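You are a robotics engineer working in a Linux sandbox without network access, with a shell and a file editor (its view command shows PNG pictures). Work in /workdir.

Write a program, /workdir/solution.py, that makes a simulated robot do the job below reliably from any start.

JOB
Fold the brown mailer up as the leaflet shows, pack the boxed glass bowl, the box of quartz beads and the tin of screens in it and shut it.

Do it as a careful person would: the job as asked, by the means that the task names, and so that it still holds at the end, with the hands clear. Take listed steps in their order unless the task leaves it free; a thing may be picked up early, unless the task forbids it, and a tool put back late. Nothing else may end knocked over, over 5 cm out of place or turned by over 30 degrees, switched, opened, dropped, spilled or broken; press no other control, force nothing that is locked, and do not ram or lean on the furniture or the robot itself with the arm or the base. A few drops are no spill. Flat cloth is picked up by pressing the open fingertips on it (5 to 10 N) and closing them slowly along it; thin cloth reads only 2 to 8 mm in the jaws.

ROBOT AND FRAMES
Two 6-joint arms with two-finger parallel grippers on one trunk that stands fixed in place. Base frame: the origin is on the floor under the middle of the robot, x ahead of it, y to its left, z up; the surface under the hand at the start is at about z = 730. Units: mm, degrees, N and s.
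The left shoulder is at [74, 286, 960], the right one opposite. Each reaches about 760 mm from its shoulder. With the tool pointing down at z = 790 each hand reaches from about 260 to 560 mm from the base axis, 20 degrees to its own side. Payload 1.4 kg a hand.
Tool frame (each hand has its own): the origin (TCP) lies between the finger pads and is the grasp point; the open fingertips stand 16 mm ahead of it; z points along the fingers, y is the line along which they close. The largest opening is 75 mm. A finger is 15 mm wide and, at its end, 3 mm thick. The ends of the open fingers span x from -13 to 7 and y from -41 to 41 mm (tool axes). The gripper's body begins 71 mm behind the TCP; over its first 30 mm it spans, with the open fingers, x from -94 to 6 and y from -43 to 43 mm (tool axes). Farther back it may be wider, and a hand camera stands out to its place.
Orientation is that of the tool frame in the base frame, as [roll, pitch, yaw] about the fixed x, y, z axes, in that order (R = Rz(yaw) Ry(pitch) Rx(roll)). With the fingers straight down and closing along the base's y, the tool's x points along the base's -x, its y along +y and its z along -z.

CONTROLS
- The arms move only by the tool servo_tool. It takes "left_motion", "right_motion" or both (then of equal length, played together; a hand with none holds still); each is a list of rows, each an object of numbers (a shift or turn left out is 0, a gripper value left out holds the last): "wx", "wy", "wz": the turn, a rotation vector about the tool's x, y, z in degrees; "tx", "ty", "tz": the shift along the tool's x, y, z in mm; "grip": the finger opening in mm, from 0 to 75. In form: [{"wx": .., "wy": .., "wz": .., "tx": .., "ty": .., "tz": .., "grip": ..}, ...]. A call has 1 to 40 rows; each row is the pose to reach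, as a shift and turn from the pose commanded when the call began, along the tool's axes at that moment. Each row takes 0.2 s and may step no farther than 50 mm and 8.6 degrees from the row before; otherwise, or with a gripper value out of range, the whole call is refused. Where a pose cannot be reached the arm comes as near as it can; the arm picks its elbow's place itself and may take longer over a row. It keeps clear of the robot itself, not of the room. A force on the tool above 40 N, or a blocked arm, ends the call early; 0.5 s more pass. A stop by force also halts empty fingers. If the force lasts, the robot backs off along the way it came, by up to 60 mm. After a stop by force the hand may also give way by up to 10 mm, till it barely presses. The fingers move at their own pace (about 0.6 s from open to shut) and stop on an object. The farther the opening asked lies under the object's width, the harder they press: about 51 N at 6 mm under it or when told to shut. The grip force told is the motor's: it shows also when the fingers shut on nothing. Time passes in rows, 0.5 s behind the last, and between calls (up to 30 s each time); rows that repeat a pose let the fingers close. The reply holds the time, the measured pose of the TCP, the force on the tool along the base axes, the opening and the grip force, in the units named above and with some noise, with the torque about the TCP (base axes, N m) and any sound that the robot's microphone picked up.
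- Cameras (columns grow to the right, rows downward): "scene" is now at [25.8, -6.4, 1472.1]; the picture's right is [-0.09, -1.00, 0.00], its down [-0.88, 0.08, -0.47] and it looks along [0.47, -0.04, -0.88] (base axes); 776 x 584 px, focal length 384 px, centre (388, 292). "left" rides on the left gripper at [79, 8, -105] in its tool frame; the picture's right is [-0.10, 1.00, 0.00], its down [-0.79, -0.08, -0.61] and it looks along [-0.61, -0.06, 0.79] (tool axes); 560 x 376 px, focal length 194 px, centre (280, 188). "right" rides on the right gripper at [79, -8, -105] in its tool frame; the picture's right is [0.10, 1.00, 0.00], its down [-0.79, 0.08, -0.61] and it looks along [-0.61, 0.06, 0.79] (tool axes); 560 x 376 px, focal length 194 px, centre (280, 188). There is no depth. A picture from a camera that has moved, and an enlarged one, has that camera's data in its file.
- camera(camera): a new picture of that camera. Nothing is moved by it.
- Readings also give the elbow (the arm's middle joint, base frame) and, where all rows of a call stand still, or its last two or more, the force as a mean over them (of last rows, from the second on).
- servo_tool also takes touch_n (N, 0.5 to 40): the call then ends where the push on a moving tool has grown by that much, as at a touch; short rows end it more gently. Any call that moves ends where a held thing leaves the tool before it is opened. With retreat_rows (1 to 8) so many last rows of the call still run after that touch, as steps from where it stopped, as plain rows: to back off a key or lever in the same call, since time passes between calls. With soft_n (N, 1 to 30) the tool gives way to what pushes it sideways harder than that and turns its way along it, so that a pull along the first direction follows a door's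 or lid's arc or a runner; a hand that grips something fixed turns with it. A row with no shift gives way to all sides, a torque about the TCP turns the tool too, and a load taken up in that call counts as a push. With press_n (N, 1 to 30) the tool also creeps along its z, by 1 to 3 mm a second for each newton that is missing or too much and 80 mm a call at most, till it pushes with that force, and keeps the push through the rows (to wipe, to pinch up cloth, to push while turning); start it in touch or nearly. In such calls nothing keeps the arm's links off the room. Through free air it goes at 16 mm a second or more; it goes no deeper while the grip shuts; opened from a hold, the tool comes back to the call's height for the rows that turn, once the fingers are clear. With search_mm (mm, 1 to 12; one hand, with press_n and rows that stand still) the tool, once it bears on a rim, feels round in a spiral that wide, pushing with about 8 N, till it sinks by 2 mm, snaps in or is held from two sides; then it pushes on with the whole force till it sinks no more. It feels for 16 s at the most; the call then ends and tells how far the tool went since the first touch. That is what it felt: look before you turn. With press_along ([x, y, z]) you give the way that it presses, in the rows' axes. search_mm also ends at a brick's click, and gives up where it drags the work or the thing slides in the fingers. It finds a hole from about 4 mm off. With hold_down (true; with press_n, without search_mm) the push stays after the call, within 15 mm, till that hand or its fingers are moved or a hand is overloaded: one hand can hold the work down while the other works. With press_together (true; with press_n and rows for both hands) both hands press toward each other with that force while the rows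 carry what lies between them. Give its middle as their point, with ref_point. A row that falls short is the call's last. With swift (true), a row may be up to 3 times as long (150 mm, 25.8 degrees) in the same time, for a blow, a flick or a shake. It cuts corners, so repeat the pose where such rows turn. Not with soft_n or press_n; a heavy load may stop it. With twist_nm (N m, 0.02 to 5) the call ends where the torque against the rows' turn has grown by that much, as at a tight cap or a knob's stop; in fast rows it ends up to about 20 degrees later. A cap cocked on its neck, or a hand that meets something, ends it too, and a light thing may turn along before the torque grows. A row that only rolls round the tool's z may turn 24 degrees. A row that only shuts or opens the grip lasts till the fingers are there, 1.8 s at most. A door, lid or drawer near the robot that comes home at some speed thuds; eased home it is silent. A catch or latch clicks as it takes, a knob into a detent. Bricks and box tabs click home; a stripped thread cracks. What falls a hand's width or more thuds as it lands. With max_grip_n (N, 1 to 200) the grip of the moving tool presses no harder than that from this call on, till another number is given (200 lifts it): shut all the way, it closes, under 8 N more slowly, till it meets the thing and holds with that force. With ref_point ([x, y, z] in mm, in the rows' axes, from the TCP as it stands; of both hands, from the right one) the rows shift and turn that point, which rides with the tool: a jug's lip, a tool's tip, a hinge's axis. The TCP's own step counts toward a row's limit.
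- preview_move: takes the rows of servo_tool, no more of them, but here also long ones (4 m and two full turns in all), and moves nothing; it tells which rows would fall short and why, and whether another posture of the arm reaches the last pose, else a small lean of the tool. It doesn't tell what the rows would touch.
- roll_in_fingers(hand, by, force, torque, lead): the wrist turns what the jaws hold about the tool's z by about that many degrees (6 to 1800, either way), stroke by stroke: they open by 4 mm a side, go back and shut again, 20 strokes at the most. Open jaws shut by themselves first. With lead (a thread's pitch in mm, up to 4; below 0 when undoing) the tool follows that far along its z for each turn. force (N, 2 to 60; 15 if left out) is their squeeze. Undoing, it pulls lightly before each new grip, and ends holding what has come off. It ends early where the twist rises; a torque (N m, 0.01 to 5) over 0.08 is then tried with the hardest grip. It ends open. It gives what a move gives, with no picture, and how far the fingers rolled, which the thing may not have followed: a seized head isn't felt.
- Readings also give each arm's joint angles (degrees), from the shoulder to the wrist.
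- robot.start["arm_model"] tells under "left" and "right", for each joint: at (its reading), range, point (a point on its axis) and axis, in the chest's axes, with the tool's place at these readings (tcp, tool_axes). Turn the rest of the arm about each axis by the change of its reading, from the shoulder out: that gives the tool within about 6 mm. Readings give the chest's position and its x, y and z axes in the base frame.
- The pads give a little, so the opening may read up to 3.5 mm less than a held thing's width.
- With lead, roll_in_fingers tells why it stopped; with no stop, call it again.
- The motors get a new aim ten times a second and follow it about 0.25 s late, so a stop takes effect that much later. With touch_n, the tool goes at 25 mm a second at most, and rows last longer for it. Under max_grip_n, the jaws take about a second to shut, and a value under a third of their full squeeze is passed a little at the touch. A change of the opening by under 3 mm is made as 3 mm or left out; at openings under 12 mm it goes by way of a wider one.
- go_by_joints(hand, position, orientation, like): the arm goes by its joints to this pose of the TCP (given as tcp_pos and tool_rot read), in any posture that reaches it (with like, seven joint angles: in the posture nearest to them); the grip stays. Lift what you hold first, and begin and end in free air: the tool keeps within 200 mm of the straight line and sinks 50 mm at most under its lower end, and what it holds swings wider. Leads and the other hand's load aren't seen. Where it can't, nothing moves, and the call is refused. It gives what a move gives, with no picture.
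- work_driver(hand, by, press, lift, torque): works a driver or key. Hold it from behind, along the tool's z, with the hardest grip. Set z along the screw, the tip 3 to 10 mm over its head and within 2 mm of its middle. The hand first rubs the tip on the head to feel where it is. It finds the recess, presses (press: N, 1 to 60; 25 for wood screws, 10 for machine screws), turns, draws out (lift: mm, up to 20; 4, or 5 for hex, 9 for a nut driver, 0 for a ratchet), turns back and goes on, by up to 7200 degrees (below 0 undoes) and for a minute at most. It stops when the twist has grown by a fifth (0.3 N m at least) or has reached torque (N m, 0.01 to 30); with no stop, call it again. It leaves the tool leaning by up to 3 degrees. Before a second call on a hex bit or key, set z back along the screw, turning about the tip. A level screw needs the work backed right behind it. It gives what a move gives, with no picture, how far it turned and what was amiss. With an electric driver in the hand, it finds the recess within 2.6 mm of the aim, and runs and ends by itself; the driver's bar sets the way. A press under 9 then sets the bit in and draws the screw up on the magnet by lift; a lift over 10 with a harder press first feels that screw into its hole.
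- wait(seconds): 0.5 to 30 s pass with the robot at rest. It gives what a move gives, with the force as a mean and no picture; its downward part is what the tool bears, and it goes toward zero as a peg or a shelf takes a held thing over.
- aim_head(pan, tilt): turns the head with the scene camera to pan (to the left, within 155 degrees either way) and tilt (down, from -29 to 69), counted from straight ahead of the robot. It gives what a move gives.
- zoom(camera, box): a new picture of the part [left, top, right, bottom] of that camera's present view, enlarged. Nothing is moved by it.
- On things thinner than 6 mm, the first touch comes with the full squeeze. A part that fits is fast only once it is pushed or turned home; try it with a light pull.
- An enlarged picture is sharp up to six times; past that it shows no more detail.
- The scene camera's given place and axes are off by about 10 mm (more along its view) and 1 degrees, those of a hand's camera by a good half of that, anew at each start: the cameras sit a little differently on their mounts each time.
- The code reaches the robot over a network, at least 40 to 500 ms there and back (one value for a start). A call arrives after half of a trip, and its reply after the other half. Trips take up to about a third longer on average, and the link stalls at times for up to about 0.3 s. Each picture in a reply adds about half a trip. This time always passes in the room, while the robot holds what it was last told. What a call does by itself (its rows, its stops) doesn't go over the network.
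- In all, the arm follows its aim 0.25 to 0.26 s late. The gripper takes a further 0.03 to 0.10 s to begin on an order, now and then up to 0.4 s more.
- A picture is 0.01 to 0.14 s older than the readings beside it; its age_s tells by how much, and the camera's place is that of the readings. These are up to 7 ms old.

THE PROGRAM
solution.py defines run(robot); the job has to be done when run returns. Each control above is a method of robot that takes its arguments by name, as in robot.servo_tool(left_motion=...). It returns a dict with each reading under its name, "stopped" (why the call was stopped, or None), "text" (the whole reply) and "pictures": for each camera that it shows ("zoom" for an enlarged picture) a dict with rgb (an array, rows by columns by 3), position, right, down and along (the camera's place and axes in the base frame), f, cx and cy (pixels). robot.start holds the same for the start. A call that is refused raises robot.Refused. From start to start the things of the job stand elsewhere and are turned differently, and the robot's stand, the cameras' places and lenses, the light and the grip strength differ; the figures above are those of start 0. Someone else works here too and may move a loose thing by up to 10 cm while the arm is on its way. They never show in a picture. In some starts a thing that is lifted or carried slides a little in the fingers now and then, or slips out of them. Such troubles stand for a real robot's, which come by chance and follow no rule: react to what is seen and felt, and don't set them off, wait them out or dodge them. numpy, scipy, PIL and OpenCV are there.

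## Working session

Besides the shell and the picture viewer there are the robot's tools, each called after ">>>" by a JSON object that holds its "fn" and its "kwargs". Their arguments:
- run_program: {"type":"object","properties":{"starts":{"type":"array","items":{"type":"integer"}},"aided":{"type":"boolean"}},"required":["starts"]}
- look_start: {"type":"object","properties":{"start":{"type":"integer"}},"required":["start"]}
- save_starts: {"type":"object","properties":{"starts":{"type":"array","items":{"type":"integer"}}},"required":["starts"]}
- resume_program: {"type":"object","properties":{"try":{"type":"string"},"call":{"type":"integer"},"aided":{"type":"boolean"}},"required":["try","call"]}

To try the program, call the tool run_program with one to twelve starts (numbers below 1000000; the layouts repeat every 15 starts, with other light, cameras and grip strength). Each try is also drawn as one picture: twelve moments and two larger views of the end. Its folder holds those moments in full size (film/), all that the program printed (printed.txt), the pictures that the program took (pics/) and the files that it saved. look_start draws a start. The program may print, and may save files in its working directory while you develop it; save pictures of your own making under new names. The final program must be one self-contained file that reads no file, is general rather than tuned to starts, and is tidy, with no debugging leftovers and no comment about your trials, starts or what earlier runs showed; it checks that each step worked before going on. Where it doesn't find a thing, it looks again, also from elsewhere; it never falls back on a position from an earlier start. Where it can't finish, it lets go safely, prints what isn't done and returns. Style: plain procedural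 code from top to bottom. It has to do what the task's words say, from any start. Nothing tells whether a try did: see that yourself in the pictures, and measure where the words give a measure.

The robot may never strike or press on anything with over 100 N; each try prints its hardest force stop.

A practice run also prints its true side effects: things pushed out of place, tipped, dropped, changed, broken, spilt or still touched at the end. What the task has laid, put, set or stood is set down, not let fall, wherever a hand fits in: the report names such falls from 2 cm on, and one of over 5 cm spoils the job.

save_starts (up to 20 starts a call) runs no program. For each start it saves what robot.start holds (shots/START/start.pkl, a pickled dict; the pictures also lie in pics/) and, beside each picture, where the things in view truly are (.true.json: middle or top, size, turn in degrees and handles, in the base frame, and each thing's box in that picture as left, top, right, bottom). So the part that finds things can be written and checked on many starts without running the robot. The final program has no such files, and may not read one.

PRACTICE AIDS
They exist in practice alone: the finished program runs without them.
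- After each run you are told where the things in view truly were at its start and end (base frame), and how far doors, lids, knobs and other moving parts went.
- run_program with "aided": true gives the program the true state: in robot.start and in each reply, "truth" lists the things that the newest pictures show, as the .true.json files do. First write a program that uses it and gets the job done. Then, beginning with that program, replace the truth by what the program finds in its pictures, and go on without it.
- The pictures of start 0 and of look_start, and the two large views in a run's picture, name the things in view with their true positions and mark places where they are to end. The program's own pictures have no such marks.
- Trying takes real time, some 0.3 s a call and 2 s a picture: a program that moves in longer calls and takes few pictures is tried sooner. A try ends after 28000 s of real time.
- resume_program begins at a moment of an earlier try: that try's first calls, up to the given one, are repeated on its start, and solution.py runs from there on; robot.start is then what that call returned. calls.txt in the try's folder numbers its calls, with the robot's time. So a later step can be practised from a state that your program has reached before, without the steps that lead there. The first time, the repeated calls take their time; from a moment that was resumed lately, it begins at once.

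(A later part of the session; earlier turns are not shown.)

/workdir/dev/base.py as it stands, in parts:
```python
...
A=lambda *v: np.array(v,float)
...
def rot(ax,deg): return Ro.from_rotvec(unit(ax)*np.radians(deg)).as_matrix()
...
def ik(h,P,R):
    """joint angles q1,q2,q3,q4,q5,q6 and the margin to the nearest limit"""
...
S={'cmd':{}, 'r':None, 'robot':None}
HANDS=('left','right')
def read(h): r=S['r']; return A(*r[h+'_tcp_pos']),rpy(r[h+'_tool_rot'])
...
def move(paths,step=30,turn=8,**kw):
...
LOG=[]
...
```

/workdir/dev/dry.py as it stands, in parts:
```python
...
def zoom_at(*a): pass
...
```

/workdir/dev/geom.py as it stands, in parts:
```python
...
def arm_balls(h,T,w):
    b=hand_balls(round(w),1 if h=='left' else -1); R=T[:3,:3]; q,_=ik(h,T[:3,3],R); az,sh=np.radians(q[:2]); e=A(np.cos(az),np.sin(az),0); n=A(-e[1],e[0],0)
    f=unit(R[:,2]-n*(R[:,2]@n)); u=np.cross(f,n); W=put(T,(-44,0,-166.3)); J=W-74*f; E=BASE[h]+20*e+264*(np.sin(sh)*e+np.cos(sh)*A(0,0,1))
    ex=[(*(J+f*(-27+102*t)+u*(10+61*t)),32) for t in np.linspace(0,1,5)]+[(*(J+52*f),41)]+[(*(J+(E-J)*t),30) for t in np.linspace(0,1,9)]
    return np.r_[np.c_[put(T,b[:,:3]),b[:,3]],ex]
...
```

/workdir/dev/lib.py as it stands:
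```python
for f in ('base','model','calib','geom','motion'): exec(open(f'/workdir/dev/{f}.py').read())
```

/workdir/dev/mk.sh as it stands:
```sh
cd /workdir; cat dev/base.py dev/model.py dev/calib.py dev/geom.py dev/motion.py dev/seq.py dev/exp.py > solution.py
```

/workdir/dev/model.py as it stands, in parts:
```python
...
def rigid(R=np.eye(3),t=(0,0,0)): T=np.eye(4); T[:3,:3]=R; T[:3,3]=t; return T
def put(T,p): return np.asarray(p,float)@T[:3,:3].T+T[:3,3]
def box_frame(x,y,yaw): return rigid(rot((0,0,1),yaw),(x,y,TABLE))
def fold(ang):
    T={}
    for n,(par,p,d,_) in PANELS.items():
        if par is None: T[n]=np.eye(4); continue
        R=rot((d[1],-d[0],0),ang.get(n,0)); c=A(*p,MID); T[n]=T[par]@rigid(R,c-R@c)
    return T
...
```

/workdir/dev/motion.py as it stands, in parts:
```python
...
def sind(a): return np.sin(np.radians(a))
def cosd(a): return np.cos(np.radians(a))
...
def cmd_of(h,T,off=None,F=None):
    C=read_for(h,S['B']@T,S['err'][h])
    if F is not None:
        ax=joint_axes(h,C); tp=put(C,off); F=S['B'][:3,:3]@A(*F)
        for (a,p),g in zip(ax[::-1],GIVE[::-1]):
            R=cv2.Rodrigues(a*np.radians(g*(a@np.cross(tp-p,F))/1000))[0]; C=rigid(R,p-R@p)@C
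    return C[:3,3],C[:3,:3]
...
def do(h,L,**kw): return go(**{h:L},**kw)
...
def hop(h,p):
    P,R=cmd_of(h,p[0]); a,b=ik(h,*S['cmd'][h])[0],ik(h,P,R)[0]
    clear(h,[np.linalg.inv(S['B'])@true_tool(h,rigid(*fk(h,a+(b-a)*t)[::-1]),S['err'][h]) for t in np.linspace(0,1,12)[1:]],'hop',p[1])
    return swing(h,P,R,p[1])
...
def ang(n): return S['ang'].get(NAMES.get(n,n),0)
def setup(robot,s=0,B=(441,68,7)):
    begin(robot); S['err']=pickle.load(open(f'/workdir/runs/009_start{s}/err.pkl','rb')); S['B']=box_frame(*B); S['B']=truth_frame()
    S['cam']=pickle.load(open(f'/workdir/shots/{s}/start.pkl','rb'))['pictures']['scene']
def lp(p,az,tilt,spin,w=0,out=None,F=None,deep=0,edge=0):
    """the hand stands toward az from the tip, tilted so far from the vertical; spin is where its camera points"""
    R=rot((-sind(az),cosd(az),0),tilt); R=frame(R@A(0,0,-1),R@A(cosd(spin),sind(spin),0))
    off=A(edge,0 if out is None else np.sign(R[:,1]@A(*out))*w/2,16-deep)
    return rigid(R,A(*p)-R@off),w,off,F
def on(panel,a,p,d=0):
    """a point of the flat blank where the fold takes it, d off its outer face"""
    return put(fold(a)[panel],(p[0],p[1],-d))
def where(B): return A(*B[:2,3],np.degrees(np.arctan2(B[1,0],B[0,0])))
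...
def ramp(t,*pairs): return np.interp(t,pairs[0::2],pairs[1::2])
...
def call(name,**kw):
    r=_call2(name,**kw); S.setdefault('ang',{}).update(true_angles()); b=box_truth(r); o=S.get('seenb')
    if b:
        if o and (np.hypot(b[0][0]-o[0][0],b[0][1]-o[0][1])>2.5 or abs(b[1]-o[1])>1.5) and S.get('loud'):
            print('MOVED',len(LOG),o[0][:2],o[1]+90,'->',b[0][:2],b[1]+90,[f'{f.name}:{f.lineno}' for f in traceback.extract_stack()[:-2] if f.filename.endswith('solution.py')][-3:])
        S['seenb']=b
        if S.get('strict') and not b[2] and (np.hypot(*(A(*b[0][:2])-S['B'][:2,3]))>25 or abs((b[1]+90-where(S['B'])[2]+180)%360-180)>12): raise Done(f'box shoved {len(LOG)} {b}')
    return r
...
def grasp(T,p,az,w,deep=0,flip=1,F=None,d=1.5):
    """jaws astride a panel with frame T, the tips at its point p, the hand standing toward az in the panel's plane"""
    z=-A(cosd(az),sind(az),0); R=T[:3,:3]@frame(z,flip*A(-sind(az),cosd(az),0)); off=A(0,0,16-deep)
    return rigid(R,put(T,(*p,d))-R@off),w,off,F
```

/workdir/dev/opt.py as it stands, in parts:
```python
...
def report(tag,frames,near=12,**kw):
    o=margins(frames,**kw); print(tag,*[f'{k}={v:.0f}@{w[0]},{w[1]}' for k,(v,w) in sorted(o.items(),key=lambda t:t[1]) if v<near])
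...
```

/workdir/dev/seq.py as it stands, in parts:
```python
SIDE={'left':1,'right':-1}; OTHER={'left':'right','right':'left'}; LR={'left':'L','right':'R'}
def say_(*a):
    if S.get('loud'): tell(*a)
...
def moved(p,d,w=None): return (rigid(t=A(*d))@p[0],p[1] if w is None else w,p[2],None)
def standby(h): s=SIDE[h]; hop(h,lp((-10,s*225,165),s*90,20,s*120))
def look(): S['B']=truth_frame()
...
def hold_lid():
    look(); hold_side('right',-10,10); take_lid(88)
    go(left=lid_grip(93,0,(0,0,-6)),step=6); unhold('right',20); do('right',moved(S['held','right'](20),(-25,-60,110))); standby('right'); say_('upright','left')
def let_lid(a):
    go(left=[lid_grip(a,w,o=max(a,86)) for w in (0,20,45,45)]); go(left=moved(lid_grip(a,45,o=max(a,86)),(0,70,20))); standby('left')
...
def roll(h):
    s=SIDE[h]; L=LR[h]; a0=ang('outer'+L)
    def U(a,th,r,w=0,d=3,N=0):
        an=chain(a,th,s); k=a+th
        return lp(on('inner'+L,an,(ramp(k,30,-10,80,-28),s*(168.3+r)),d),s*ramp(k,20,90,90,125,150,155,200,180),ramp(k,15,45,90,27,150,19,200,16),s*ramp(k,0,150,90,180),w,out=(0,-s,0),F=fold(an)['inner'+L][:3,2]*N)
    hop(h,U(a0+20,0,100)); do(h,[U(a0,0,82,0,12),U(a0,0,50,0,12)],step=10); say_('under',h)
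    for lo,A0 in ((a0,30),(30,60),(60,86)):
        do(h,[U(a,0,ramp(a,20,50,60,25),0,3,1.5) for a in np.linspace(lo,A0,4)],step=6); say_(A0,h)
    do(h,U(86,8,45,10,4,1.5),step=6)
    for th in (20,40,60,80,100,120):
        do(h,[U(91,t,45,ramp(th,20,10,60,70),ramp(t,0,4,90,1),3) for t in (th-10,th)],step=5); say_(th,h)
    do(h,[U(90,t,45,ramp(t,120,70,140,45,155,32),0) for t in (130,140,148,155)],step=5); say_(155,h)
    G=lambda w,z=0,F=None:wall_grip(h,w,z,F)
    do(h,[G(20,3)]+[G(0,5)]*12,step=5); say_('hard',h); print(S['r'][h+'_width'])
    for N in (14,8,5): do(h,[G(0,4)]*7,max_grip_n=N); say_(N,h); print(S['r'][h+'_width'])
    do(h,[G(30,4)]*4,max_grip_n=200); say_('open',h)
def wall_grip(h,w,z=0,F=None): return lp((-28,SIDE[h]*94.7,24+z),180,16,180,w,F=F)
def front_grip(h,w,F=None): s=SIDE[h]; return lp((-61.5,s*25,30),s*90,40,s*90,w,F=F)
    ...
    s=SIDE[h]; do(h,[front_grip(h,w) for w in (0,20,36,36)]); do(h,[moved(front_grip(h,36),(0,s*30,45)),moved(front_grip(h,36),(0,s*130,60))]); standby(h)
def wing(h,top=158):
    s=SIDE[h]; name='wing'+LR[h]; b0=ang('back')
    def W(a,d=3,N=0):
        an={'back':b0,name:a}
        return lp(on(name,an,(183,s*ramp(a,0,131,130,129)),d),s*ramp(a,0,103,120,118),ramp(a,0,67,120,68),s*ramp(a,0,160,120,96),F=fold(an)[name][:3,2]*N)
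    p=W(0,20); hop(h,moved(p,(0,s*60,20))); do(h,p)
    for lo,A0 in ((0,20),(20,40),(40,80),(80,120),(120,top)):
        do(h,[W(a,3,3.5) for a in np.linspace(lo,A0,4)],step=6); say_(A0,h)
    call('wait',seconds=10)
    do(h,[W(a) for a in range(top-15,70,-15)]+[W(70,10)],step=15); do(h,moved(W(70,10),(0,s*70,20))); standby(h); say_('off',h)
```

```bash
cd /workdir
cat > /tmp/t1.py <<'E'
exec(open('/workdir/dev/opt.py').read())
BOX=dict(front=89,back=88,fearL=90,fearR=90,bearL=90,bearR=90,outerL=90,outerR=90,topL=80,topR=80,innerL=99,innerR=99)
Bs=[(390,110,0),(360,60,0),(420,60,0),(400,0,0)]
def G(panel,a,p,az,flip,w=3): return grasp(fold(a)[panel],p,az,w,flip=flip)
for az in (25,35,45,55):
  for s,h,n in ((1,'left','L'),(-1,'right','R')):
    fr=[]
    for t in (0,45,90,120,145):
        a={**BOX,'wing'+n:t}; fr.append((a,{h:G('wing'+n,a,(200,s*121),s*az,s)}))
    report(f'wing {h} az{az}',fr,Bs=Bs,free=(h[0]+':wing'+n,))
for az in (30,45,60,75,90):
  for flip in (1,-1):
    fr=[]
    for t in (0,45,90,105,120):
        a={**BOX,'wingL':85,'wingR':85,'tuck':t}; fr.append((a,{'left':G('tuck',a,(277,62),az,flip)}))
    report(f'tuck az{az} f{flip}',fr,Bs=Bs,free=('l:tuck',))
E
python3 /tmp/t1.py
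```

```text
wing left az25 l:tuck=-9@4,0 l:lid=1@4,0 l:q4=9@4,3
wing right az25 r:q4=-17@4,0 r:tuck=-9@4,0 r:lid=1@4,0 r:reach=5@3,0
wing left az35 l:tuck=-8@4,0 l:lid=5@4,0 l:q4=7@4,3
wing right az35 r:reach=-21@4,0 r:q4=-17@4,2 r:tuck=-8@4,0 r:lid=5@4,0
wing left az45 l:tuck=-5@4,0 l:q4=3@4,3 l:lid=10@4,0
wing right az45 r:reach=-27@4,0 r:q4=-21@4,2 r:tuck=-5@4,0 r:lid=10@4,0
wing left az55 l:q4=-4@4,3 l:tuck=2@4,0 l:q6=7@4,1
wing right az55 r:reach=-33@4,0 r:q4=-32@4,1 r:tuck=2@4,0
tuck az30 f1 l:q4=-75@4,1 l:body=-44@3,1 l:wingL=1@4,0 l:front=6@4,0
tuck az30 f-1 l:q4=-73@4,1 l:body=-29@3,1 l:wingL=-6@4,0 l:q6=7@0,3
tuck az45 f1 l:q4=-74@4,1 l:body=-44@3,1 l:wingL=-7@4,0 l:front=4@4,0 l:topL=10@4,0 l:innerL=11@4,0
tuck az45 f-1 l:q4=-64@4,1 l:wingL=-7@4,0 l:body=6@3,1 l:q6=9@0,3
tuck az60 f1 l:q4=-68@4,0 l:body=-23@3,1 l:wingL=-7@4,0 l:topL=5@4,0 l:outerL=6@4,0 l:innerL=7@4,0 l:front=10@4,0 l:fearL=10@4,0
tuck az60 f-1 l:q4=-55@4,0 l:wingL=-7@4,0 l:q6=8@0,3
tuck az75 f1 l:q4=-74@4,0 l:wingL=-7@4,0 l:q6=-1@1,0 l:q5=9@0,2
tuck az75 f-1 l:q4=-63@4,0 l:wingL=-6@4,0 l:q6=-2@0,3 l:q5=-0@2,0 l:lid=11@4,0
tuck az90 f1 l:q4=-66@0,2 l:q6=-64@0,0 l:wingL=-6@4,0 l:q5=2@0,3
tuck az90 f-1 l:q6=-64@0,3 l:q4=-60@3,2 l:wingL=-6@4,0 l:lid=-1@4,0 l:q5=2@2,3
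```

```bash
cd /workdir; cat > /tmp/t1.py <<'E'
exec(open('/workdir/dev/opt.py').read())
BOX=dict(front=89,back=88,fearL=90,fearR=90,bearL=90,bearR=90,outerL=90,outerR=90,topL=80,topR=80,innerL=99,innerR=99)
def G(panel,a,p,az,flip,w=3): return grasp(fold(a)[panel],p,az,w,flip=flip)
def mm(h,b,T):
    Gm=box_frame(*b)@T; q,m=ik(h,Gm[:3,3],Gm[:3,:3]); c=arm_balls(h,Gm,3)
    return min(m,(np.hypot(np.maximum(c[:,0]-150,0),np.maximum(c[:,2]-893,0))-c[:,3]).min()-12)
print('max tuck twist by (x,y,yaw), az, flip')
for b in [(380,0,0),(420,0,0),(460,0,0),(420,100,0),(420,0,-25),(420,0,-50),(420,0,-90),(420,0,25),(420,100,-45)]:
    s=''
    for flip in (1,-1):
        for az in (0,20,35,50,65):
            t=-5
            while t<140 and mm('left',b,G('tuck',{**BOX,'tuck':t+5},(277,62*min(1,az/35)),az,flip)[0])>3: t+=5
            s+=f' {t:4d}'
        s+=' |'
    print(b,s)
print('max wing twist')
for b in [(360,0,0),(390,0,0),(420,0,0),(450,0,0),(420,40,0),(420,-40,0),(420,-80,0),(420,-80,20),(420,-80,-20)]:
    s=''
    for az in (30,40,50,60):
        t=-5
        while t<160 and mm('left',b,G('wingL',{**BOX,'wingL':t+5},(200,121),az,1)[0])>3: t+=5
        s+=f' {t:4d}'
    print(b,s)
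E
python3 /tmp/t1.py
```

```text
max tuck twist by (x,y,yaw), az, flip
(380, 0, 0)    -5   85   80   80   80 |   -5   15   80   80   85 |
(420, 0, 0)    -5   -5   85   80   80 |   -5   85   85   85   90 |
(460, 0, 0)    -5   -5   -5   85   85 |   -5   -5   85   90   95 |
(420, 100, 0)    -5   -5   80   80   85 |   -5   80   80   85   90 |
(420, 0, -25)    -5   -5   -5   -5   -5 |   -5   -5   -5   -5   -5 |
(420, 0, -50)    -5   -5   -5   -5   -5 |   -5   -5   -5   -5   -5 |
(420, 0, -90)    -5   -5   -5   -5   -5 |   -5   -5   -5   -5   -5 |
(420, 0, 25)    -5   90   85   80   75 |   -5   -5   -5   -5   -5 |
(420, 100, -45)    -5   -5   -5   -5   -5 |   -5   -5   -5   -5   -5 |
max wing twist
(360, 0, 0)   155  150  145  140
(390, 0, 0)   150  145  145  140
(420, 0, 0)   145  145  140  140
(450, 0, 0)   140  140  140  140
(420, 40, 0)   155  150  150  145
(420, -40, 0)   140  135  135  135
(420, -80, 0)   125  130  130  130
(420, -80, 20)   120  115  115  110
(420, -80, -20)    -5   -5   -5   -5
```

```bash
cd /workdir; python3 - <<'E'
s=open('dev/seq.py').read()
a=s.index("    G=lambda w,z=0,F=None:wall_grip(h,w,z,F)"); b=s.index("def wall_grip")
s=s[:a]+'''    seat(h)
def seat(h):
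    G=lambda w,z=0,F=None:wall_grip(h,w,z,F)
    for i in range(4):
        do(h,[G(26,6)]*2+[G(0,8)]*6,step=5,max_grip_n=200); say_('hard',h); print(S['r'][h+'_width'])
        if S['r'][h+'_width']<10.5: break
    do(h,[G(0,8)]*5,max_grip_n=6); say_('eased',h)
    do(h,[G(0,z) for z in (6,4,2,0,-2,-2)]); say_('down',h); print(S['r'][h+'_width'])
    do(h,[G(30,2)]*4,max_grip_n=200); say_('open',h)
'''+s[b:]
open('dev/seq.py','w').write(s)
E
cat > dev/exp.py <<'E'
def main(robot):
    setup(robot,0,(385,120,2)); S['ang']={'front': 84.2, 'fearR': 86.0, 'fearL': 86.4,'outerR': 16.5, 'outerL': 15.5,'back': 65.8,'bearL': 84.4,'bearR': 81.5}
    call('wait',seconds=.5); S['strict']=S['loud']=1; S['told']=dict(S['ang']); hold_lid(); roll('right'); look()
    do('right',[wall_grip('right',0)]*4); do('right',wall_grip('right',0,0,(0,0,-8))); let_lid(90); look(); roll('left')
    for h in HANDS: do(h,[wall_grip(h,30)]*3+[moved(wall_grip(h,30),(-15,0,70))]); standby(h)
    print('CALL',len(LOG),S['ang'])
E
sh dev/mk.sh
```

```text
(no output)
```

>>> {"fn": "resume_program", "kwargs": {"try": "064_start0", "call": 151, "aided": true}}

```text
start 0: the program ran to its end; ended at 559 s after 55 calls; force stops 0; side effects: none; picture: runs/070_start0/film.png
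truly, at the start (base frame, mm): brown mailer middle [441.0, 68.0, 731.0], turned -83.0 degrees; boxed glass bowl middle [322.0, -175.0, 742.0], turned 13.0 degrees; brown mailer inside top [445.0, 68.0, 733.0], turned -83.0 degrees; box of quartz beads middle [299.0, -296.0, 739.0], turned -43.0 degrees; tin of screens middle [421.0, -313.0, 739.0], turned -63.0 degrees; brown mailer front wall middle [349.0, 57.0, 731.0], turned to 0.0 degrees (shut 90.0, open 0.0); brown mailer right front ear middle [364.0, -65.0, 731.0], turned to -0.0 degrees (shut 90.0, open 0.0); brown mailer left front ear middle [336.0, 178.0, 731.0], turned to -0.0 degrees (shut 90.0, open 0.0); brown mailer right inner wall middle [464.0, -130.0, 731.0], turned to 0.0 degrees (shut 90.0, open 0.0); brown mailer right wall top middle [460.0, -96.0, 731.0], turned to 0.0 degrees (shut 90.0, open 0.0); brown mailer right outer wall middle [456.0, -62.0, 731.0], turned to 0.0 degrees (shut 90.0, open 0.0); brown mailer left outer wall middle [426.0, 197.0, 731.0], turned to 0.0 degrees (shut 90.0, open 0.0); brown mailer left wall top middle [422.0, 231.0, 731.0], turned to 0.0 degrees (shut 90.0, open 0.0); mailer leaflet middle [649.0, -285.0, 863.0], turned -90.0 degrees; brown mailer back wall middle [534.0, 78.0, 731.0], turned to -0.0 degrees (shut 90.0, open 0.0); brown mailer left inner wall middle [418.0, 265.0, 731.0], turned to 0.0 degrees (shut 90.0, open 0.0)
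truly, at the end (base frame, mm): brown mailer middle [386.0, 122.0, 731.0], turned -87.0 degrees; boxed glass bowl middle [359.0, -171.0, 742.0], turned 11.0 degrees; brown mailer inside top [390.0, 122.0, 733.0], turned -87.0 degrees; box of quartz beads middle [299.0, -296.0, 739.0], turned -43.0 degrees; tin of screens middle [421.0, -313.0, 739.0], turned -63.0 degrees; brown mailer right lid wing middle [455.0, 15.0, 855.0], turned to 0.0 degrees (shut 90.0, open 0.0); brown mailer left lid wing middle [444.0, 236.0, 855.0], turned to -0.7 degrees (shut 90.0, open 0.0); brown mailer right wall top middle [391.0, 27.0, 795.0], turned to 79.4 degrees (shut 90.0, open 0.0); brown mailer left wall top middle [381.0, 217.0, 795.0], turned to 81.3 degrees (shut 90.0, open 0.0); brown mailer right outer wall middle [391.0, 24.0, 763.0], turned to 89.6 degrees (shut 90.0, open 0.0); brown mailer left outer wall middle [381.0, 221.0, 763.0], turned to 89.6 degrees (shut 90.0, open 0.0); brown mailer right inner wall middle [391.0, 31.0, 765.0], turned to 99.8 degrees (shut 90.0, open 0.0); brown mailer right front ear middle [356.0, 25.0, 762.0], turned to 89.5 degrees (shut 90.0, open 0.0); brown mailer left inner wall middle [381.0, 213.0, 765.0], turned to 98.0 degrees (shut 90.0, open 0.0); brown mailer right back ear middle [425.0, 29.0, 762.0], turned to 89.5 degrees (shut 90.0, open 0.0); brown mailer left front ear middle [346.0, 215.0, 762.0], turned to 89.5 degrees (shut 90.0, open 0.0)
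truly, parts that move: brown mailer front wall turns from 90 (shut) to 0 (open) degrees: 0 at the start, 0 to 88.8 on the way, 88.8 at the end; brown mailer right front ear turns from 90 (shut) to 0 (open) degrees: -0 at the start, -0 to 90.3 on the way, 89.5 at the end; brown mailer left front ear turns from 90 (shut) to 0 (open) degrees: -0 at the start, -0 to 90.1 on the way, 89.5 at the end; brown mailer right inner wall turns from 90 (shut) to 0 (open) degrees: 0 at the start, -0.5 to 106.5 on the way, 99.8 at the end; brown mailer right wall top turns from 90 (shut) to 0 (open) degrees: 0 at the start, -0.6 to 98.3 on the way, 79.4 at the end; brown mailer right outer wall turns from 90 (shut) to 0 (open) degrees: 0 at the start, 0 to 90.4 on the way, 89.6 at the end; brown mailer left outer wall turns from 90 (shut) to 0 (open) degrees: 0 at the start, 0 to 90.4 on the way, 89.6 at the end; brown mailer left wall top turns from 90 (shut) to 0 (open) degrees: 0 at the start, 0 to 98.1 on the way, 81.3 at the end
> [385, 124] 2 ['roll:513', 'do:320', 'go:315']
30 r [ -10. -203.   56.] F [ 2. -5. -0.] outerR=20 innerR=11 topR=11 lid=4 box[385, 124, 731],2,0 
60 r [ -17. -146.   84.] F [ 3. -2. -1.] outerR=55 bearR=86 innerR=8 topR=9  
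86 r [ -25. -106.   99.] F [-3. -4.  1.] fearR=88 outerR=80 bearR=89 innerR=5 topR=6  
20 r [-28. -79. 117.] F [-3. -5.  2.] fearR=90 outerR=90 innerR=9 topR=10 wingL=1  
40 r [-28. -62. 112.] F [2. 1. 4.] innerR=14 topR=24 box[385, 124, 731],1,0 
60 r [-27. -50.  97.] F [-3. -3.  2.] topR=44 box[384, 124, 731],1,0 
80 r [-26. -46.  80.] F [-4. -4.  2.] outerR=88 topR=67  
100 r [-27. -47.  61.] F [-3. -4.  3.] outerR=85 innerR=16 topR=87  
120 r [-26. -53.  46.] F [2. 4. 3.] innerR=41 topR=81  
MOVED 25 [384, 124] 1 -> [387, 122] 3 ['roll:517', 'do:320', 'go:315']
155 r [-24. -67.  29.] F [-3. -2.  5.] front=86 outerR=89 innerR=49 topR=98 wingL=-0 box[387, 122, 731],3,0 
hard r [-26. -93.  31.] F [1. 2. 0.] innerR=106 topR=74 lid=5 box[385, 122, 732],3,0 
8.6
eased r [-26. -93.  31.] F [3. 3. 1.]  
down r [-27. -94.  28.] F [-1. -2. 10.] innerR=102 topR=78 box[385, 122, 731],3,0 
9.2
open r [-25. -95.  27.] F [-3. -3.  1.] box[385, 122, 732],3,0 
under l [-11. 222.  20.] F [ 3.  2. -3.] back=88 lid=1 box[386, 121, 731],3,0 
30 l [-10. 205.  56.] F [ 3.  6. -0.] outerL=26 innerL=7 topL=7  
60 l [-18. 149.  84.] F [1. 3. 1.] outerL=54 innerL=9 topL=10  
86 l [-26. 108.  97.] F [ 3.  3. -1.] fearL=88 outerL=81 innerL=5 topL=6  
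20 l [-27.  82. 115.] F [-2.  3.  0.] fearL=90 outerL=90 innerL=9 topL=11 box[386, 121, 732],3,0 
40 l [-27.  66. 110.] F [-1.  1.  2.] innerL=14 topL=26 box[386, 121, 731],3,0 heard: click, click
60 l [-27.  53.  97.] F [-3.  2.  3.] bearL=90 topL=46  
80 l [-26.  49.  80.] F [-3. -1.  2.] topL=65  
100 l [-27.  51.  62.] F [-4.  2.  2.] outerL=85 innerL=12 topL=90  
120 l [-26.  57.  47.] F [ 0. -1.  5.] innerL=38 topL=83  
155 l [-24.  69.  27.] F [-0. -2.  5.] outerL=89 innerL=52 topL=98  
hard l [-25.  95.  31.] F [ 2. -1. -2.] innerL=109 topL=71 box[386, 122, 732],3,0 
8.4
eased l [-25.  96.  32.] F [-0. -0. -1.]  
down l [-25.  96.  25.] F [-2. -1.  9.] front=88 innerL=99 topL=82 box[386, 122, 731],3,0 heard: click, click
9.6
open l [-28.  97.  25.] F [ 2. -1. -2.]  
CALL 55 {'front': 88.8, 'fearR': 89.5, 'fearL': 89.5, 'outerR': 89.6, 'outerL': 89.6, 'back': 88.8, 'bearL': 89.5, 'bearR': 89.5, 'innerR': 99.8, 'innerL': 98.0, 'topR': 79.4, 'topL': 81.3, 'wingL': -0.7, 'wingR': 0.0, 'lid': 0.8, 'tuck': 0.1}
```

```bash
cd /workdir; python3 - <<'E'
import json
t=json.load(open('shots/0/pics/000_scene.true.json'))
t=t if isinstance(t,list) else t.get('things',t)
for e in t:
    if not e['name'].startswith('brown mailer '): print(e)
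E
python3 - <<'E'
import json,glob
for s in range(15):
    o={}
    for f in glob.glob(f'/workdir/shots/{s}/pics/*.true.json'):
        for e in json.load(open(f)):
            if not e['name'].startswith(('brown','mailer')): o[e['name'][:6]]=([int(v) for v in e['centre'][:2]],int(e['yaw']))
    print(s,o)
E
```

```text
{'name': 'brown mailer', 'centre': [441.0, 68.0, 731.0], 'size': [196.0, 123.0, 3.0], 'yaw': -83.0, 'tilt': 0, 'foot_top_z': [730.0, 733.0], 'box': [296, 270, 390, 318]}
{'name': 'boxed glass bowl', 'centre': [322.0, -175.0, 742.0], 'size': [62.0, 38.0, 24.0], 'yaw': 13.0, 'tilt': 0, 'foot_top_z': [730.0, 754.0], 'box': [443, 306, 473, 341]}
{'name': 'box of quartz beads', 'centre': [299.0, -296.0, 739.0], 'size': [50.0, 36.0, 18.0], 'yaw': -43.0, 'tilt': 0, 'foot_top_z': [730.0, 748.0], 'box': [502, 314, 531, 344]}
{'name': 'tin of screens', 'centre': [421.0, -313.0, 739.0], 'size': [44.0, 44.0, 17.0], 'yaw': -63.0, 'tilt': 0, 'foot_top_z': [730.0, 747.0], 'box': [500, 268, 521, 288]}
{'name': 'mailer leaflet', 'centre': [649.0, -285.0, 863.0], 'size': [420.0, 193.0, 265.0], 'yaw': -90.0, 'tilt': 0, 'foot_top_z': [730.0, 995.0], 'box': [393, 88, 601, 240]}Traceback (most recent call last):
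  File "<stdin>", line 6, in <module>
TypeError: string indices must be integers, not 'str'
```

```bash
cd /workdir; python3 - <<'E'
import json,glob
for s in range(15):
    o={}
    for f in glob.glob(f'/workdir/shots/{s}/pics/*.true.json'):
        for e in json.load(open(f))['things']:
            if not e['name'].startswith(('brown','mailer')): o[e['name'][4:9]]=([int(v) for v in e['centre'][:2]],int(e['yaw']))
    print(s,*[f'{k}{v[0]}{v[1]}' for k,v in o.items()])
E
```

```text
0 d gla[322, -175]13 of qu[299, -296]-43 of sc[421, -313]-63
1 d gla[403, -142]-22 of qu[305, -279]-134 of sc[254, -45]-123
2 d gla[506, -167]54 of qu[413, -119]-29 of sc[433, 16]64
3 d gla[568, -59]50 of qu[457, -166]57 of sc[415, -41]77
4 d gla[525, -84]131 of qu[339, 0]45 of sc[424, -84]-62
5 d gla[311, -266]35 of qu[475, -309]-127 of sc[547, -216]41
6 d gla[367, -238]98 of qu[383, -344]-94 of sc[445, -144]178
7 d gla[380, -43]94 of qu[278, -40]155 of sc[475, -157]156
8 d gla[374, -232]-81 of qu[449, -290]-67 of sc[455, -393]-169
9 d gla[376, -42]-32 of qu[403, -247]-117 of sc[445, -167]-58
10 d gla[483, -265]2 of qu[467, -162]-78 of sc[392, -131]7
11 d gla[306, -224]-108 of qu[450, -307]22 of sc[516, -161]-150
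12 d gla[428, -71]102 of qu[275, -102]-177 of sc[429, -168]-132
13 d gla[283, -119]-23 of qu[338, -326]47 of sc[439, -198]-64
14 d gla[454, -334]-8 of qu[314, -306]-76 of sc[415, -196]163
```

```bash
cd /workdir; python3 - <<'E'
s=open('dev/seq.py').read()
s=s[:s.index("def wing(h,top")]+'''ITEMS={'boxed glass bowl':(62,38,24,-52),'tin of screens':(44,44,17,0),'box of quartz beads':(50,36,18,51)}
def pack(name):
    look(); L,W,H,Y=ITEMS[name]; t=[t for t in S['r']['truth'] if t['name']==name][0]; c=put(np.linalg.inv(S['B']),t['centre']); h='right'
    yaw=t['yaw']-where(S['B'])[2]; azs=[yaw+90,yaw-90] if L>W else range(0,360,20)
    P=lambda az,z,w:lp((c[0],c[1],z),az,22,az,w,deep=8)
    az=max(azs,key=lambda az:ik(h,*cmd_of(h,P(az,12,0)[0]))[1]); print(az,ik(h,*cmd_of(h,P(az,12,0)[0])))
    hop(h,P(az,110,75)); do(h,[P(az,40,75),P(az,12,75)],step=15); do(h,[P(az,12,0)]*2,max_grip_n=20); do(h,P(az,110,0),step=15); print(S['r'][h+'_width'])
    Q=lambda z,w:lp((0,Y,z+3),-90,22,-90,w,deep=8)
    hop(h,Q(120,0)); do(h,[Q(30,0),Q(11,0)],step=10); w=S['r'][h+'_width']; do(h,[Q(11,w+10)]*3,max_grip_n=200); do(h,[Q(40,w+8),Q(120,w+8)]); standby(h)
    t=[t for t in S['r']['truth'] if t['name']==name]; print(name,t and put(np.linalg.inv(S['B']),t[0]['centre']))
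def shove(goal):
    look(); h='right'; a=where(S['B']); hop(h,moved(wall_grip(h,30),(-15,0,70))); do(h,wall_grip(h,30,10)); do(h,[wall_grip(h,0,10)]*3); path=[]
    for t in np.linspace(0,1,8)[1:]:
        S['B']=box_frame(*(a+(A(*goal)-a)*t)); T,w,off,F=wall_grip(h,0,10,(0,0,1)); path.append((*cmd_of(h,T,off,F),w))
    move({h:path},step=10); do(h,[wall_grip(h,30,10)]*3+[moved(wall_grip(h,30),(-15,0,70))]); standby(h); look(); print(where(S['B']))
def tuck_grip(h,a,w,F=None,lid=0): s=SIDE[h]; return grasp(fold({'back':S['back'],'lid':lid,'tuck':a})['tuck'],(279,s*60),s*55,w,flip=-s,F=F)
def take_tuck(h):
    look(); S['back']=ang('back'); s=SIDE[h]; hop(h,moved(tuck_grip(h,0,40),(0,s*50,40))); do(h,tuck_grip(h,0,40)); do(h,[tuck_grip(h,0,0)]*3); say_('tuck grip',h); print(S['r'][h+'_width'])
def let_tuck(h,a=0):
    s=SIDE[h]; G=tuck_grip(h,a,30); do(h,[G]*3); do(h,moved(G,-60*G[0][:3,2])); standby(h)
def wing(h,top=138):
    s=SIDE[h]; name='wing'+LR[h]; b0=ang('back')
    def G(a,w=0,N=0):
        T=fold({'back':b0,name:a})[name]; return grasp(T,(200,s*116),s*45,w,flip=s,F=T[:3,2]*N)
    hop(h,moved(G(0,40),(0,s*45,45))); do(h,G(0,40)); do(h,[G(0)]*3); say_('grip',h); print(S['r'][h+'_width'])
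    for lo,A0 in ((0,20),(20,45),(45,90),(90,120),(120,top)):
        do(h,[G(a) for a in np.linspace(lo,A0,5)[1:]]); say_(A0,h)
    call('wait',seconds=10); say_('w',h)
    do(h,[G(a) for a in np.linspace(top,86,5)[1:]]); p=G(86,24); do(h,[p]*3); do(h,moved(p,-60*p[0][:3,2])); standby(h); say_('off',h)
def tuck(h='left',top=86):
    for lo,A0 in ((0,20),(20,45),(45,70),(70,top)):
        do(h,[tuck_grip(h,a,0,(2,0,0)) for a in np.linspace(lo,A0,5)[1:]]); say_(A0,h)
    call('wait',seconds=10); say_('w',h); do(h,[tuck_grip(h,a,0) for a in np.linspace(top,55,4)[1:]]); let_tuck(h,55); say_('off',h)
'''
open('dev/seq.py','w').write(s)
E
cat > dev/exp.py <<'E'
def main(robot):
    setup(robot,0,(386,122,3)); S['ang']={'front': 88.8, 'fearR': 89.5, 'fearL': 89.5, 'outerR': 89.6, 'outerL': 89.6, 'back': 88.8, 'bearL': 89.5, 'bearR': 89.5, 'innerR': 99.8, 'innerL': 98.0, 'topR': 79.4, 'topL': 81.3}
    call('wait',seconds=.5); S['loud']=1; S['told']=dict(S['ang'])
    for n in list(ITEMS)[::-1]: pack(n)
    shove((420,0,0)); print('CALL',len(LOG)); S['strict']=1
    take_tuck('right'); wing('left'); let_tuck('right'); take_tuck('left'); wing('right'); print('CALL',len(LOG))
    h='right'; hop(h,moved(wall_grip(h,30),(-15,0,70))); zoom_at(put(S['B'],(0,0,100)),200)
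E
sed -i 's/do(h,wall_grip(h,30,10)); do(h,\[wall_grip(h,0,10)\]\*3); path/do(h,wall_grip(h,30,10)); do(h,[wall_grip(h,0,10)]*3); path/' dev/seq.py
sed -i "s/    h='right'; hop(h,moved(wall_grip(h,30),(-15,0,70))); zoom_at/    zoom_at/" dev/exp.py
sh dev/mk.sh
```

```text
(no output)
```

>>> {"fn": "resume_program", "kwargs": {"try": "070_start0", "call": 206, "aided": true}}

```text
start 0: the program ran to its end; ended at 579 s after 7 calls; force stops 1, the hardest at 41 N; side effects: post beads is still touched; spares mailer flap is still touched; spares mailer right dust is still touched; picture: runs/071_start0/film.png
truly, at the start (base frame, mm): brown mailer middle [441.0, 68.0, 731.0], turned -83.0 degrees; boxed glass bowl middle [322.0, -175.0, 742.0], turned 13.0 degrees; brown mailer inside top [445.0, 68.0, 733.0], turned -83.0 degrees; box of quartz beads middle [299.0, -296.0, 739.0], turned -43.0 degrees; tin of screens middle [421.0, -313.0, 739.0], turned -63.0 degrees; brown mailer front wall middle [349.0, 57.0, 731.0], turned to 0.0 degrees (shut 90.0, open 0.0); brown mailer right front ear middle [364.0, -65.0, 731.0], turned to -0.0 degrees (shut 90.0, open 0.0); brown mailer left front ear middle [336.0, 178.0, 731.0], turned to -0.0 degrees (shut 90.0, open 0.0); brown mailer right inner wall middle [464.0, -130.0, 731.0], turned to 0.0 degrees (shut 90.0, open 0.0); brown mailer right wall top middle [460.0, -96.0, 731.0], turned to 0.0 degrees (shut 90.0, open 0.0); brown mailer right outer wall middle [456.0, -62.0, 731.0], turned to 0.0 degrees (shut 90.0, open 0.0); brown mailer left outer wall middle [426.0, 197.0, 731.0], turned to 0.0 degrees (shut 90.0, open 0.0); brown mailer left wall top middle [422.0, 231.0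, 731.0], turned to 0.0 degrees (shut 90.0, open 0.0); mailer leaflet middle [649.0, -285.0, 863.0], turned -90.0 degrees; brown mailer back wall middle [534.0, 78.0, 731.0], turned to -0.0 degrees (shut 90.0, open 0.0); brown mailer left inner wall middle [418.0, 265.0, 731.0], turned to 0.0 degrees (shut 90.0, open 0.0)
truly, at the end (base frame, mm): brown mailer middle [358.0, 263.0, 763.0], turned -52.0 degrees; boxed glass bowl middle [359.0, -171.0, 742.0], turned 11.0 degrees; brown mailer inside top [361.0, 266.0, 762.0], turned -52.0 degrees; box of quartz beads middle [445.0, 213.0, 844.0], turned -2.0 degrees; tin of screens middle [421.0, -313.0, 739.0], turned -63.0 degrees; brown mailer right wall top middle [443.0, 208.0, 817.0], turned to 84.3 degrees (shut 90.0, open 0.0); brown mailer right lid wing middle [486.0, 224.0, 844.0], turned to -3.7 degrees (shut 90.0, open 0.0); brown mailer right inner wall middle [428.0, 202.0, 791.0], turned to 95.0 degrees (shut 90.0, open 0.0); brown mailer right outer wall middle [432.0, 196.0, 790.0], turned to 89.6 degrees (shut 90.0, open 0.0); brown mailer right front ear middle [406.0, 180.0, 807.0], turned to 89.5 degrees (shut 90.0, open 0.0); brown mailer tuck flap middle [399.0, 296.0, 927.0], turned to 8.1 degrees (shut 90.0, open 0.0); brown mailer left lid wing middle [348.0, 396.0, 843.0], turned to -1.2 degrees (shut 90.0, open 0.0); brown mailer right back ear middle [453.0, 217.0, 771.0], turned to 89.5 degrees (shut 90.0, open 0.0); brown mailer lid middle [417.0, 309.0, 842.0], turned to 45.4 degrees (shut 90.0, open 0.0); brown mailer left wall top middle [324.0, 358.0, 817.0], turned to 84.2 degrees (shut 90.0, open 0.0); brown mailer front wall middle [329.0, 240.0, 821.0], turned to 89.4 degrees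 (shut 90.0, open 0.0)
truly, parts that move: brown mailer front wall turns from 90 (shut) to 0 (open) degrees: 0 at the start, 0 to 89.4 on the way, 89.4 at the end; brown mailer right front ear turns from 90 (shut) to 0 (open) degrees: -0 at the start, -0 to 90.3 on the way, 89.5 at the end; brown mailer left front ear turns from 90 (shut) to 0 (open) degrees: -0 at the start, -0 to 90.1 on the way, 89.5 at the end; brown mailer right inner wall turns from 90 (shut) to 0 (open) degrees: 0 at the start, -0.5 to 106.5 on the way, 95 at the end; brown mailer right wall top turns from 90 (shut) to 0 (open) degrees: 0 at the start, -0.6 to 98.3 on the way, 84.3 at the end; brown mailer right outer wall turns from 90 (shut) to 0 (open) degrees: 0 at the start, 0 to 90.4 on the way, 89.6 at the end; brown mailer left outer wall turns from 90 (shut) to 0 (open) degrees: 0 at the start, 0 to 90.4 on the way, 89.6 at the end; brown mailer left wall top turns from 90 (shut) to 0 (open) degrees: 0 at the start, 0 to 98.1 on the way, 84.2 at the end
-135.9322803435454 (array([ -4.1,  14.2, 152.5,  -1.6,  17. , -46.2]), np.float64(22.49030395167108))
49.4
NEAR hop right 5 ['pack', 'hop'] lid=-5@8/11 tuck=-9@9/11 wingR=-3@7/11
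MOVED 6 [386, 122] 3 -> [345, 253] 29 ['pack:541', 'hop:343', 'swing:329']
MOVED 7 [345, 253] 29 -> [358, 263] 38 ['pack:541', 'do:320', 'go:315']
STOP stopped in row 10 (right hand): the force on the tool passed its limit at 41 N (
gave up stop
```

```bash
cd /workdir; python3 - <<'E'
s=open('dev/seq.py').read()
s=s.replace("hop(h,Q(120,0)); do(h,[Q(30,0),Q(11,0)],step=10)","hop(h,moved(Q(110,0),(-70,-130-Y,0))); do(h,[moved(Q(110,0),(-30,0,0)),Q(90,0)]); do(h,[Q(30,0),Q(11,0)],step=10)")
s=s.replace("do(h,[Q(40,w+8),Q(120,w+8)]); standby(h)","do(h,[Q(40,w+8),Q(90,w+8),moved(Q(110,w+8),(-40,0,0)),moved(Q(110,w+8),(-70,-130-Y,0))]); standby(h)")
s=s.replace("def standby(h): s=SIDE[h]; hop(h,lp((-10,s*225,165),s*90,20,s*120))","def standby(h): s=SIDE[h]; hop(h,lp((-30,s*225,165),s*90,20,s*120))")
open('dev/seq.py','w').write(s)
E
sh dev/mk.sh
```

```text
(no output)
```

>>> {"fn": "resume_program", "kwargs": {"try": "070_start0", "call": 206, "aided": true}}

```text
start 0: the program ran to its end; ended at 756 s after 73 calls; force stops 0; side effects: spares mailer flap is still touched; picture: runs/072_start0/film.png
truly, at the start (base frame, mm): brown mailer middle [441.0, 68.0, 731.0], turned -83.0 degrees; boxed glass bowl middle [322.0, -175.0, 742.0], turned 13.0 degrees; brown mailer inside top [445.0, 68.0, 733.0], turned -83.0 degrees; box of quartz beads middle [299.0, -296.0, 739.0], turned -43.0 degrees; tin of screens middle [421.0, -313.0, 739.0], turned -63.0 degrees; brown mailer front wall middle [349.0, 57.0, 731.0], turned to 0.0 degrees (shut 90.0, open 0.0); brown mailer right front ear middle [364.0, -65.0, 731.0], turned to -0.0 degrees (shut 90.0, open 0.0); brown mailer left front ear middle [336.0, 178.0, 731.0], turned to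 -0.0 degrees (shut 90.0, open 0.0); brown mailer right inner wall middle [464.0, -130.0, 731.0], turned to 0.0 degrees (shut 90.0, open 0.0); brown mailer right wall top middle [460.0, -96.0, 731.0], turned to 0.0 degrees (shut 90.0, open 0.0); brown mailer right outer wall middle [456.0, -62.0, 731.0], turned to 0.0 degrees (shut 90.0, open 0.0); brown mailer left outer wall middle [426.0, 197.0, 731.0], turned to 0.0 degrees (shut 90.0, open 0.0); brown mailer left wall top middle [422.0, 231.0, 731.0], turned to 0.0 degrees (shut 90.0, open 0.0); mailer leaflet middle [649.0, -285.0, 863.0], turned -90.0 degrees; brown mailer back wall middle [534.0, 78.0, 731.0], turned to -0.0 degrees (shut 90.0, open 0.0); brown mailer left inner wall middle [418.0, 265.0, 731.0], turned to 0.0 degrees (shut 90.0, open 0.0)
truly, at the end (base frame, mm): brown mailer middle [422.0, 4.0, 731.0], turned -91.0 degrees; boxed glass bowl middle [418.0, -50.0, 745.0], turned -1.0 degrees; brown mailer inside top [426.0, 4.0, 733.0], turned -91.0 degrees; box of quartz beads middle [420.0, 53.0, 742.0], turned -1.0 degrees; tin of screens middle [419.0, 2.0, 742.0], turned 81.0 degrees; brown mailer tuck flap middle [484.0, 3.0, 942.0], turned to 0.6 degrees (shut 90.0, open 0.0); brown mailer left lid wing middle [462.0, 94.0, 856.0], turned to 81.5 degrees (shut 90.0, open 0.0); brown mailer lid middle [484.0, 3.0, 854.0], turned to -0.1 degrees (shut 90.0, open 0.0); brown mailer right lid wing middle [459.0, -87.0, 856.0], turned to 81.2 degrees (shut 90.0, open 0.0); brown mailer left wall top middle [423.0, 99.0, 795.0], turned to 81.3 degrees (shut 90.0, open 0.0); brown mailer right wall top middle [420.0, -91.0, 795.0], turned to 79.7 degrees (shut 90.0, open 0.0); brown mailer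 right outer wall middle [420.0, -95.0, 763.0], turned to 89.6 degrees (shut 90.0, open 0.0); brown mailer right front ear middle [386.0, -91.0, 762.0], turned to 89.6 degrees (shut 90.0, open 0.0); brown mailer left inner wall middle [423.0, 95.0, 765.0], turned to 98.0 degrees (shut 90.0, open 0.0); brown mailer right inner wall middle [420.0, -88.0, 765.0], turned to 99.5 degrees (shut 90.0, open 0.0); brown mailer left outer wall middle [423.0, 102.0, 763.0], turned to 89.6 degrees (shut 90.0, open 0.0)
truly, parts that move: brown mailer front wall turns from 90 (shut) to 0 (open) degrees: 0 at the start, 0 to 89.5 on the way, 89.5 at the end; brown mailer right front ear turns from 90 (shut) to 0 (open) degrees: -0 at the start, -0 to 89.6 on the way, 89.6 at the end; brown mailer left front ear turns from 90 (shut) to 0 (open) degrees: -0 at the start, -0 to -0 on the way, -0 at the end; brown mailer right inner wall turns from 90 (shut) to 0 (open) degrees: 0 at the start, 0 to 100.5 on the way, 99.5 at the end; brown mailer right wall top turns from 90 (shut) to 0 (open) degrees: 0 at the start, 0 to 79.8 on the way, 79.7 at the end; brown mailer right outer wall turns from 90 (shut) to 0 (open) degrees: 0 at the start, 0 to 89.7 on the way, 89.6 at the end; brown mailer left outer wall turns from 90 (shut) to 0 (open) degrees: 0 at the start, 0 to 89.6 on the way, 89.6 at the end; brown mailer left wall top turns from 90 (shut) to 0 (open) degrees: 0 at the start, 0 to 81.3 on the way, 81.3 at the end
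-135.9322803435454 (array([ -4.1,  14.2, 152.5,  -1.6,  17. , -46.2]), np.float64(22.49030395167108))
49.4
MARGIN right -1 [ 54.  77.  14.  70.  14. -33.]
MARGIN right -1 [ 54.  77.  14.  70.  14. -33.]
SHORT right row 3 (row 3: the arm can't take that pose from this posture; short by 6.0 mm and 0.0 degrees)
NEAR hop right 10 ['pack', 'standby', 'hop'] tuck=-9@2/11
box of quartz beads [ 0.6 51.  12. ]
120 (array([  1. ,  32.7, 120. ,  15.1, -18.9,  60.3]), np.float64(54.98829192316006))
42.8
tin of screens [-3.4 -1.9 12. ]
-80.39399498314437 (array([ 19.2,  30. , 124.4,  21.6,  22.2, -78.4]), np.float64(39.64214197080943))
60.8
boxed glass bowl [ -2.6 -53.   15. ]
MOVED 35 [388, 123] 2 -> [422, 5] 0 ['run:406', 'main:570', 'shove:547']
[421.7   4.4   0.2]
CALL 37
tuck grip r [ 63. -62. 220.] F [-4.  1. -0.] tuck=-2 box[421, 4, 732],0,0 
2.0
grip l [ 61. 115. 143.] F [1. 1. 2.] box[421, 4, 731],0,0 
2.0
20 l [ 52. 112. 143.] F [2. 2. 5.] wingL=17 box[421, 4, 732],0,0 
45 l [ 43. 104. 143.] F [3. 1. 4.] wingL=43 tuck=-0 box[422, 2, 732],0,0 
90 l [ 36.  85. 143.] F [-4.  4.  3.] wingL=88  
120 l [ 40.  72. 143.] F [-5.  4.  2.] wingL=118 box[421, 2, 731],0,0 
138 l [ 45.  65. 143.] F [-6.  7.  1.] wingL=137 tuck=-4 box[421, 3, 731],-1,0 
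w l [ 46.  65. 143.] F [-4.  4.  0.]  
off l [-29. 224. 164.] F [-2. -0. -1.] wingL=82 tuck=-0 box[422, 3, 731],0,0 
tuck grip l [ 62.  59. 219.] F [-5. -1.  0.] box[421, 4, 732],-1,0 
2.0
grip r [  62. -117.  140.] F [1. 0. 2.] box[420, 4, 732],-1,0 
2.0
20 r [  52. -115.  141.] F [6. 1. 3.] wingR=18 box[421, 4, 732],-1,0 
45 r [  41. -107.  141.] F [2. 1. 2.] wingR=43 tuck=1  
90 r [ 33. -87. 141.] F [-4. -4.  2.] wingR=88 box[421, 5, 732],-1,0 
120 r [ 37. -72. 141.] F [-2. -2. -0.] wingR=118  
138 r [ 42. -66. 141.] F [-8. -6.  0.] wingR=137 tuck=-3 box[420, 3, 732],0,0 
w r [ 42. -65. 141.] F [-4. -2.  1.]  
off r [ -31. -226.  165.] F [-5. -1. -1.] wingR=81 tuck=1 box[422, 4, 731],-1,0 
CALL 72
```

```bash
cd /workdir
python3 - <<'E'
s=open('dev/seq.py').read()
s=s[:s.index("def tuck(h=")]+'''def wall_hold(h,w,F=None): return lp((-30,SIDE[h]*94.7,38),180,42,180,w,F=F)
def tuck(h='left',top=86):
    g=OTHER[h]; hop(g,moved(wall_hold(g,30),(-50,0,60))); do(g,wall_hold(g,30)); do(g,[wall_hold(g,0)]*3); do(g,wall_hold(g,0,(0,0,-5))); say_('hold',g)
    for lo,A0 in ((0,20),(20,45),(45,70),(70,top)):
        do(h,[tuck_grip(h,a,0,(2,0,0)) for a in np.linspace(lo,A0,5)[1:]]); say_(A0,h)
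    call('wait',seconds=10); say_('w',h); do(h,[tuck_grip(h,top-a,0,(-3,0,0),a) for a in np.linspace(0,34,5)[1:]],step=8); say_('lid',h); call('wait',seconds=3)
    do(h,tuck_grip(h,52,0,lid=20),step=8); G=tuck_grip(h,52,24,lid=20); do(h,[G]*3); do(h,moved(G,-60*G[0][:3,2])); standby(h); say_('off',h)
    do(g,[wall_hold(g,30)]*3+[moved(wall_hold(g,30),(-50,0,60))]); standby(g)
def shut(h='left'):
    look(); s=SIDE[h]; l0,t0,b=ang('lid'),ang('tuck'),ang('back')
    def V(l,t,up=0,F=None,more=0,r=38):
        a={'back':b,'lid':l,'tuck':t}; pb=on('tuck',a,(244+r,s*25)); pa=on('lid',a,(244-r,s*25)); d=pa-pb; w=np.linalg.norm(d); lam=np.degrees(np.arctan2(-d[2],d[0]))
        lean=min(lam,ramp(l,20,0,50,10)); R=rot((0,1,0),lean)@lp((0,0,0),s*90,ramp(l,20,30,55,12),s*90)[0][:3,:3]; u=A(cosd(lean),0,-sind(lean))
        off=A(4,0,16); w2=min(75,w+more)
        return rigid(R,pb+u*(w-w2/2)+(0,0,up)-R@off),w2,off,F
    hop(h,moved(V(l0,t0,25),(0,s*80,10))); do(h,V(l0,t0,20)); do(h,V(l0,t0,3),step=8); say_('on',h)
    way=[(l0,t0),(35,t0+5),(45,t0+8),(54,t0+10),(56,80),(56,100),(58,118),(65,118),(72,118)]
    for p,q in zip(way,way[1:]):
        do(h,[V(*(A(*p)+(A(*q)-p)*k),F=(0,0,-3)) for k in (.33,.67,1)],step=5); say_(q,h); print(S['r'][h+'_width'])
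    zoom_at(put(S['B'],(0,0,80)),150)
    do(h,V(72,118,more=25)); do(h,V(72,118,40,more=25)); say_('open',h)
    P=lambda l,up=0,F=None:lp(on('lid',{'back':b,'lid':l},(222,s*10),up),s*130,15,s*130,F=F)
    do(h,P(55,15))
    for l in (70,80,90): do(h,P(l,0,(0,0,-4)),step=4); say_(l,h)
    do(h,P(92,0,(0,0,-10)),step=4); call('wait',seconds=15); say_('w',h); do(h,P(90,50)); standby(h); say_('off',h); call('wait',seconds=20); say_('end',h)
'''
open('dev/seq.py','w').write(s)
E
cat > dev/exp.py <<'E'
def main(robot):
    setup(robot,0,(422,4,-1)); S['ang']={'front': 88.8, 'fearR': 89.5, 'fearL': 89.5, 'outerR': 89.6, 'outerL': 89.6, 'back': 88.8, 'bearL': 89.5, 'bearR': 89.5, 'innerR': 99.8, 'innerL': 98.0, 'topR': 79.4, 'topL': 81.3,'wingL':81,'wingR':81}
    call('wait',seconds=.5); S['loud']=1; S['told']=dict(S['ang']); S['strict']=1; S['back']=ang('back')
    tuck(); print('CALL',len(LOG)); shut(); zoom_at(put(S['B'],(0,0,50)),150)
E
sh dev/mk.sh
```

```text
(no output)
```

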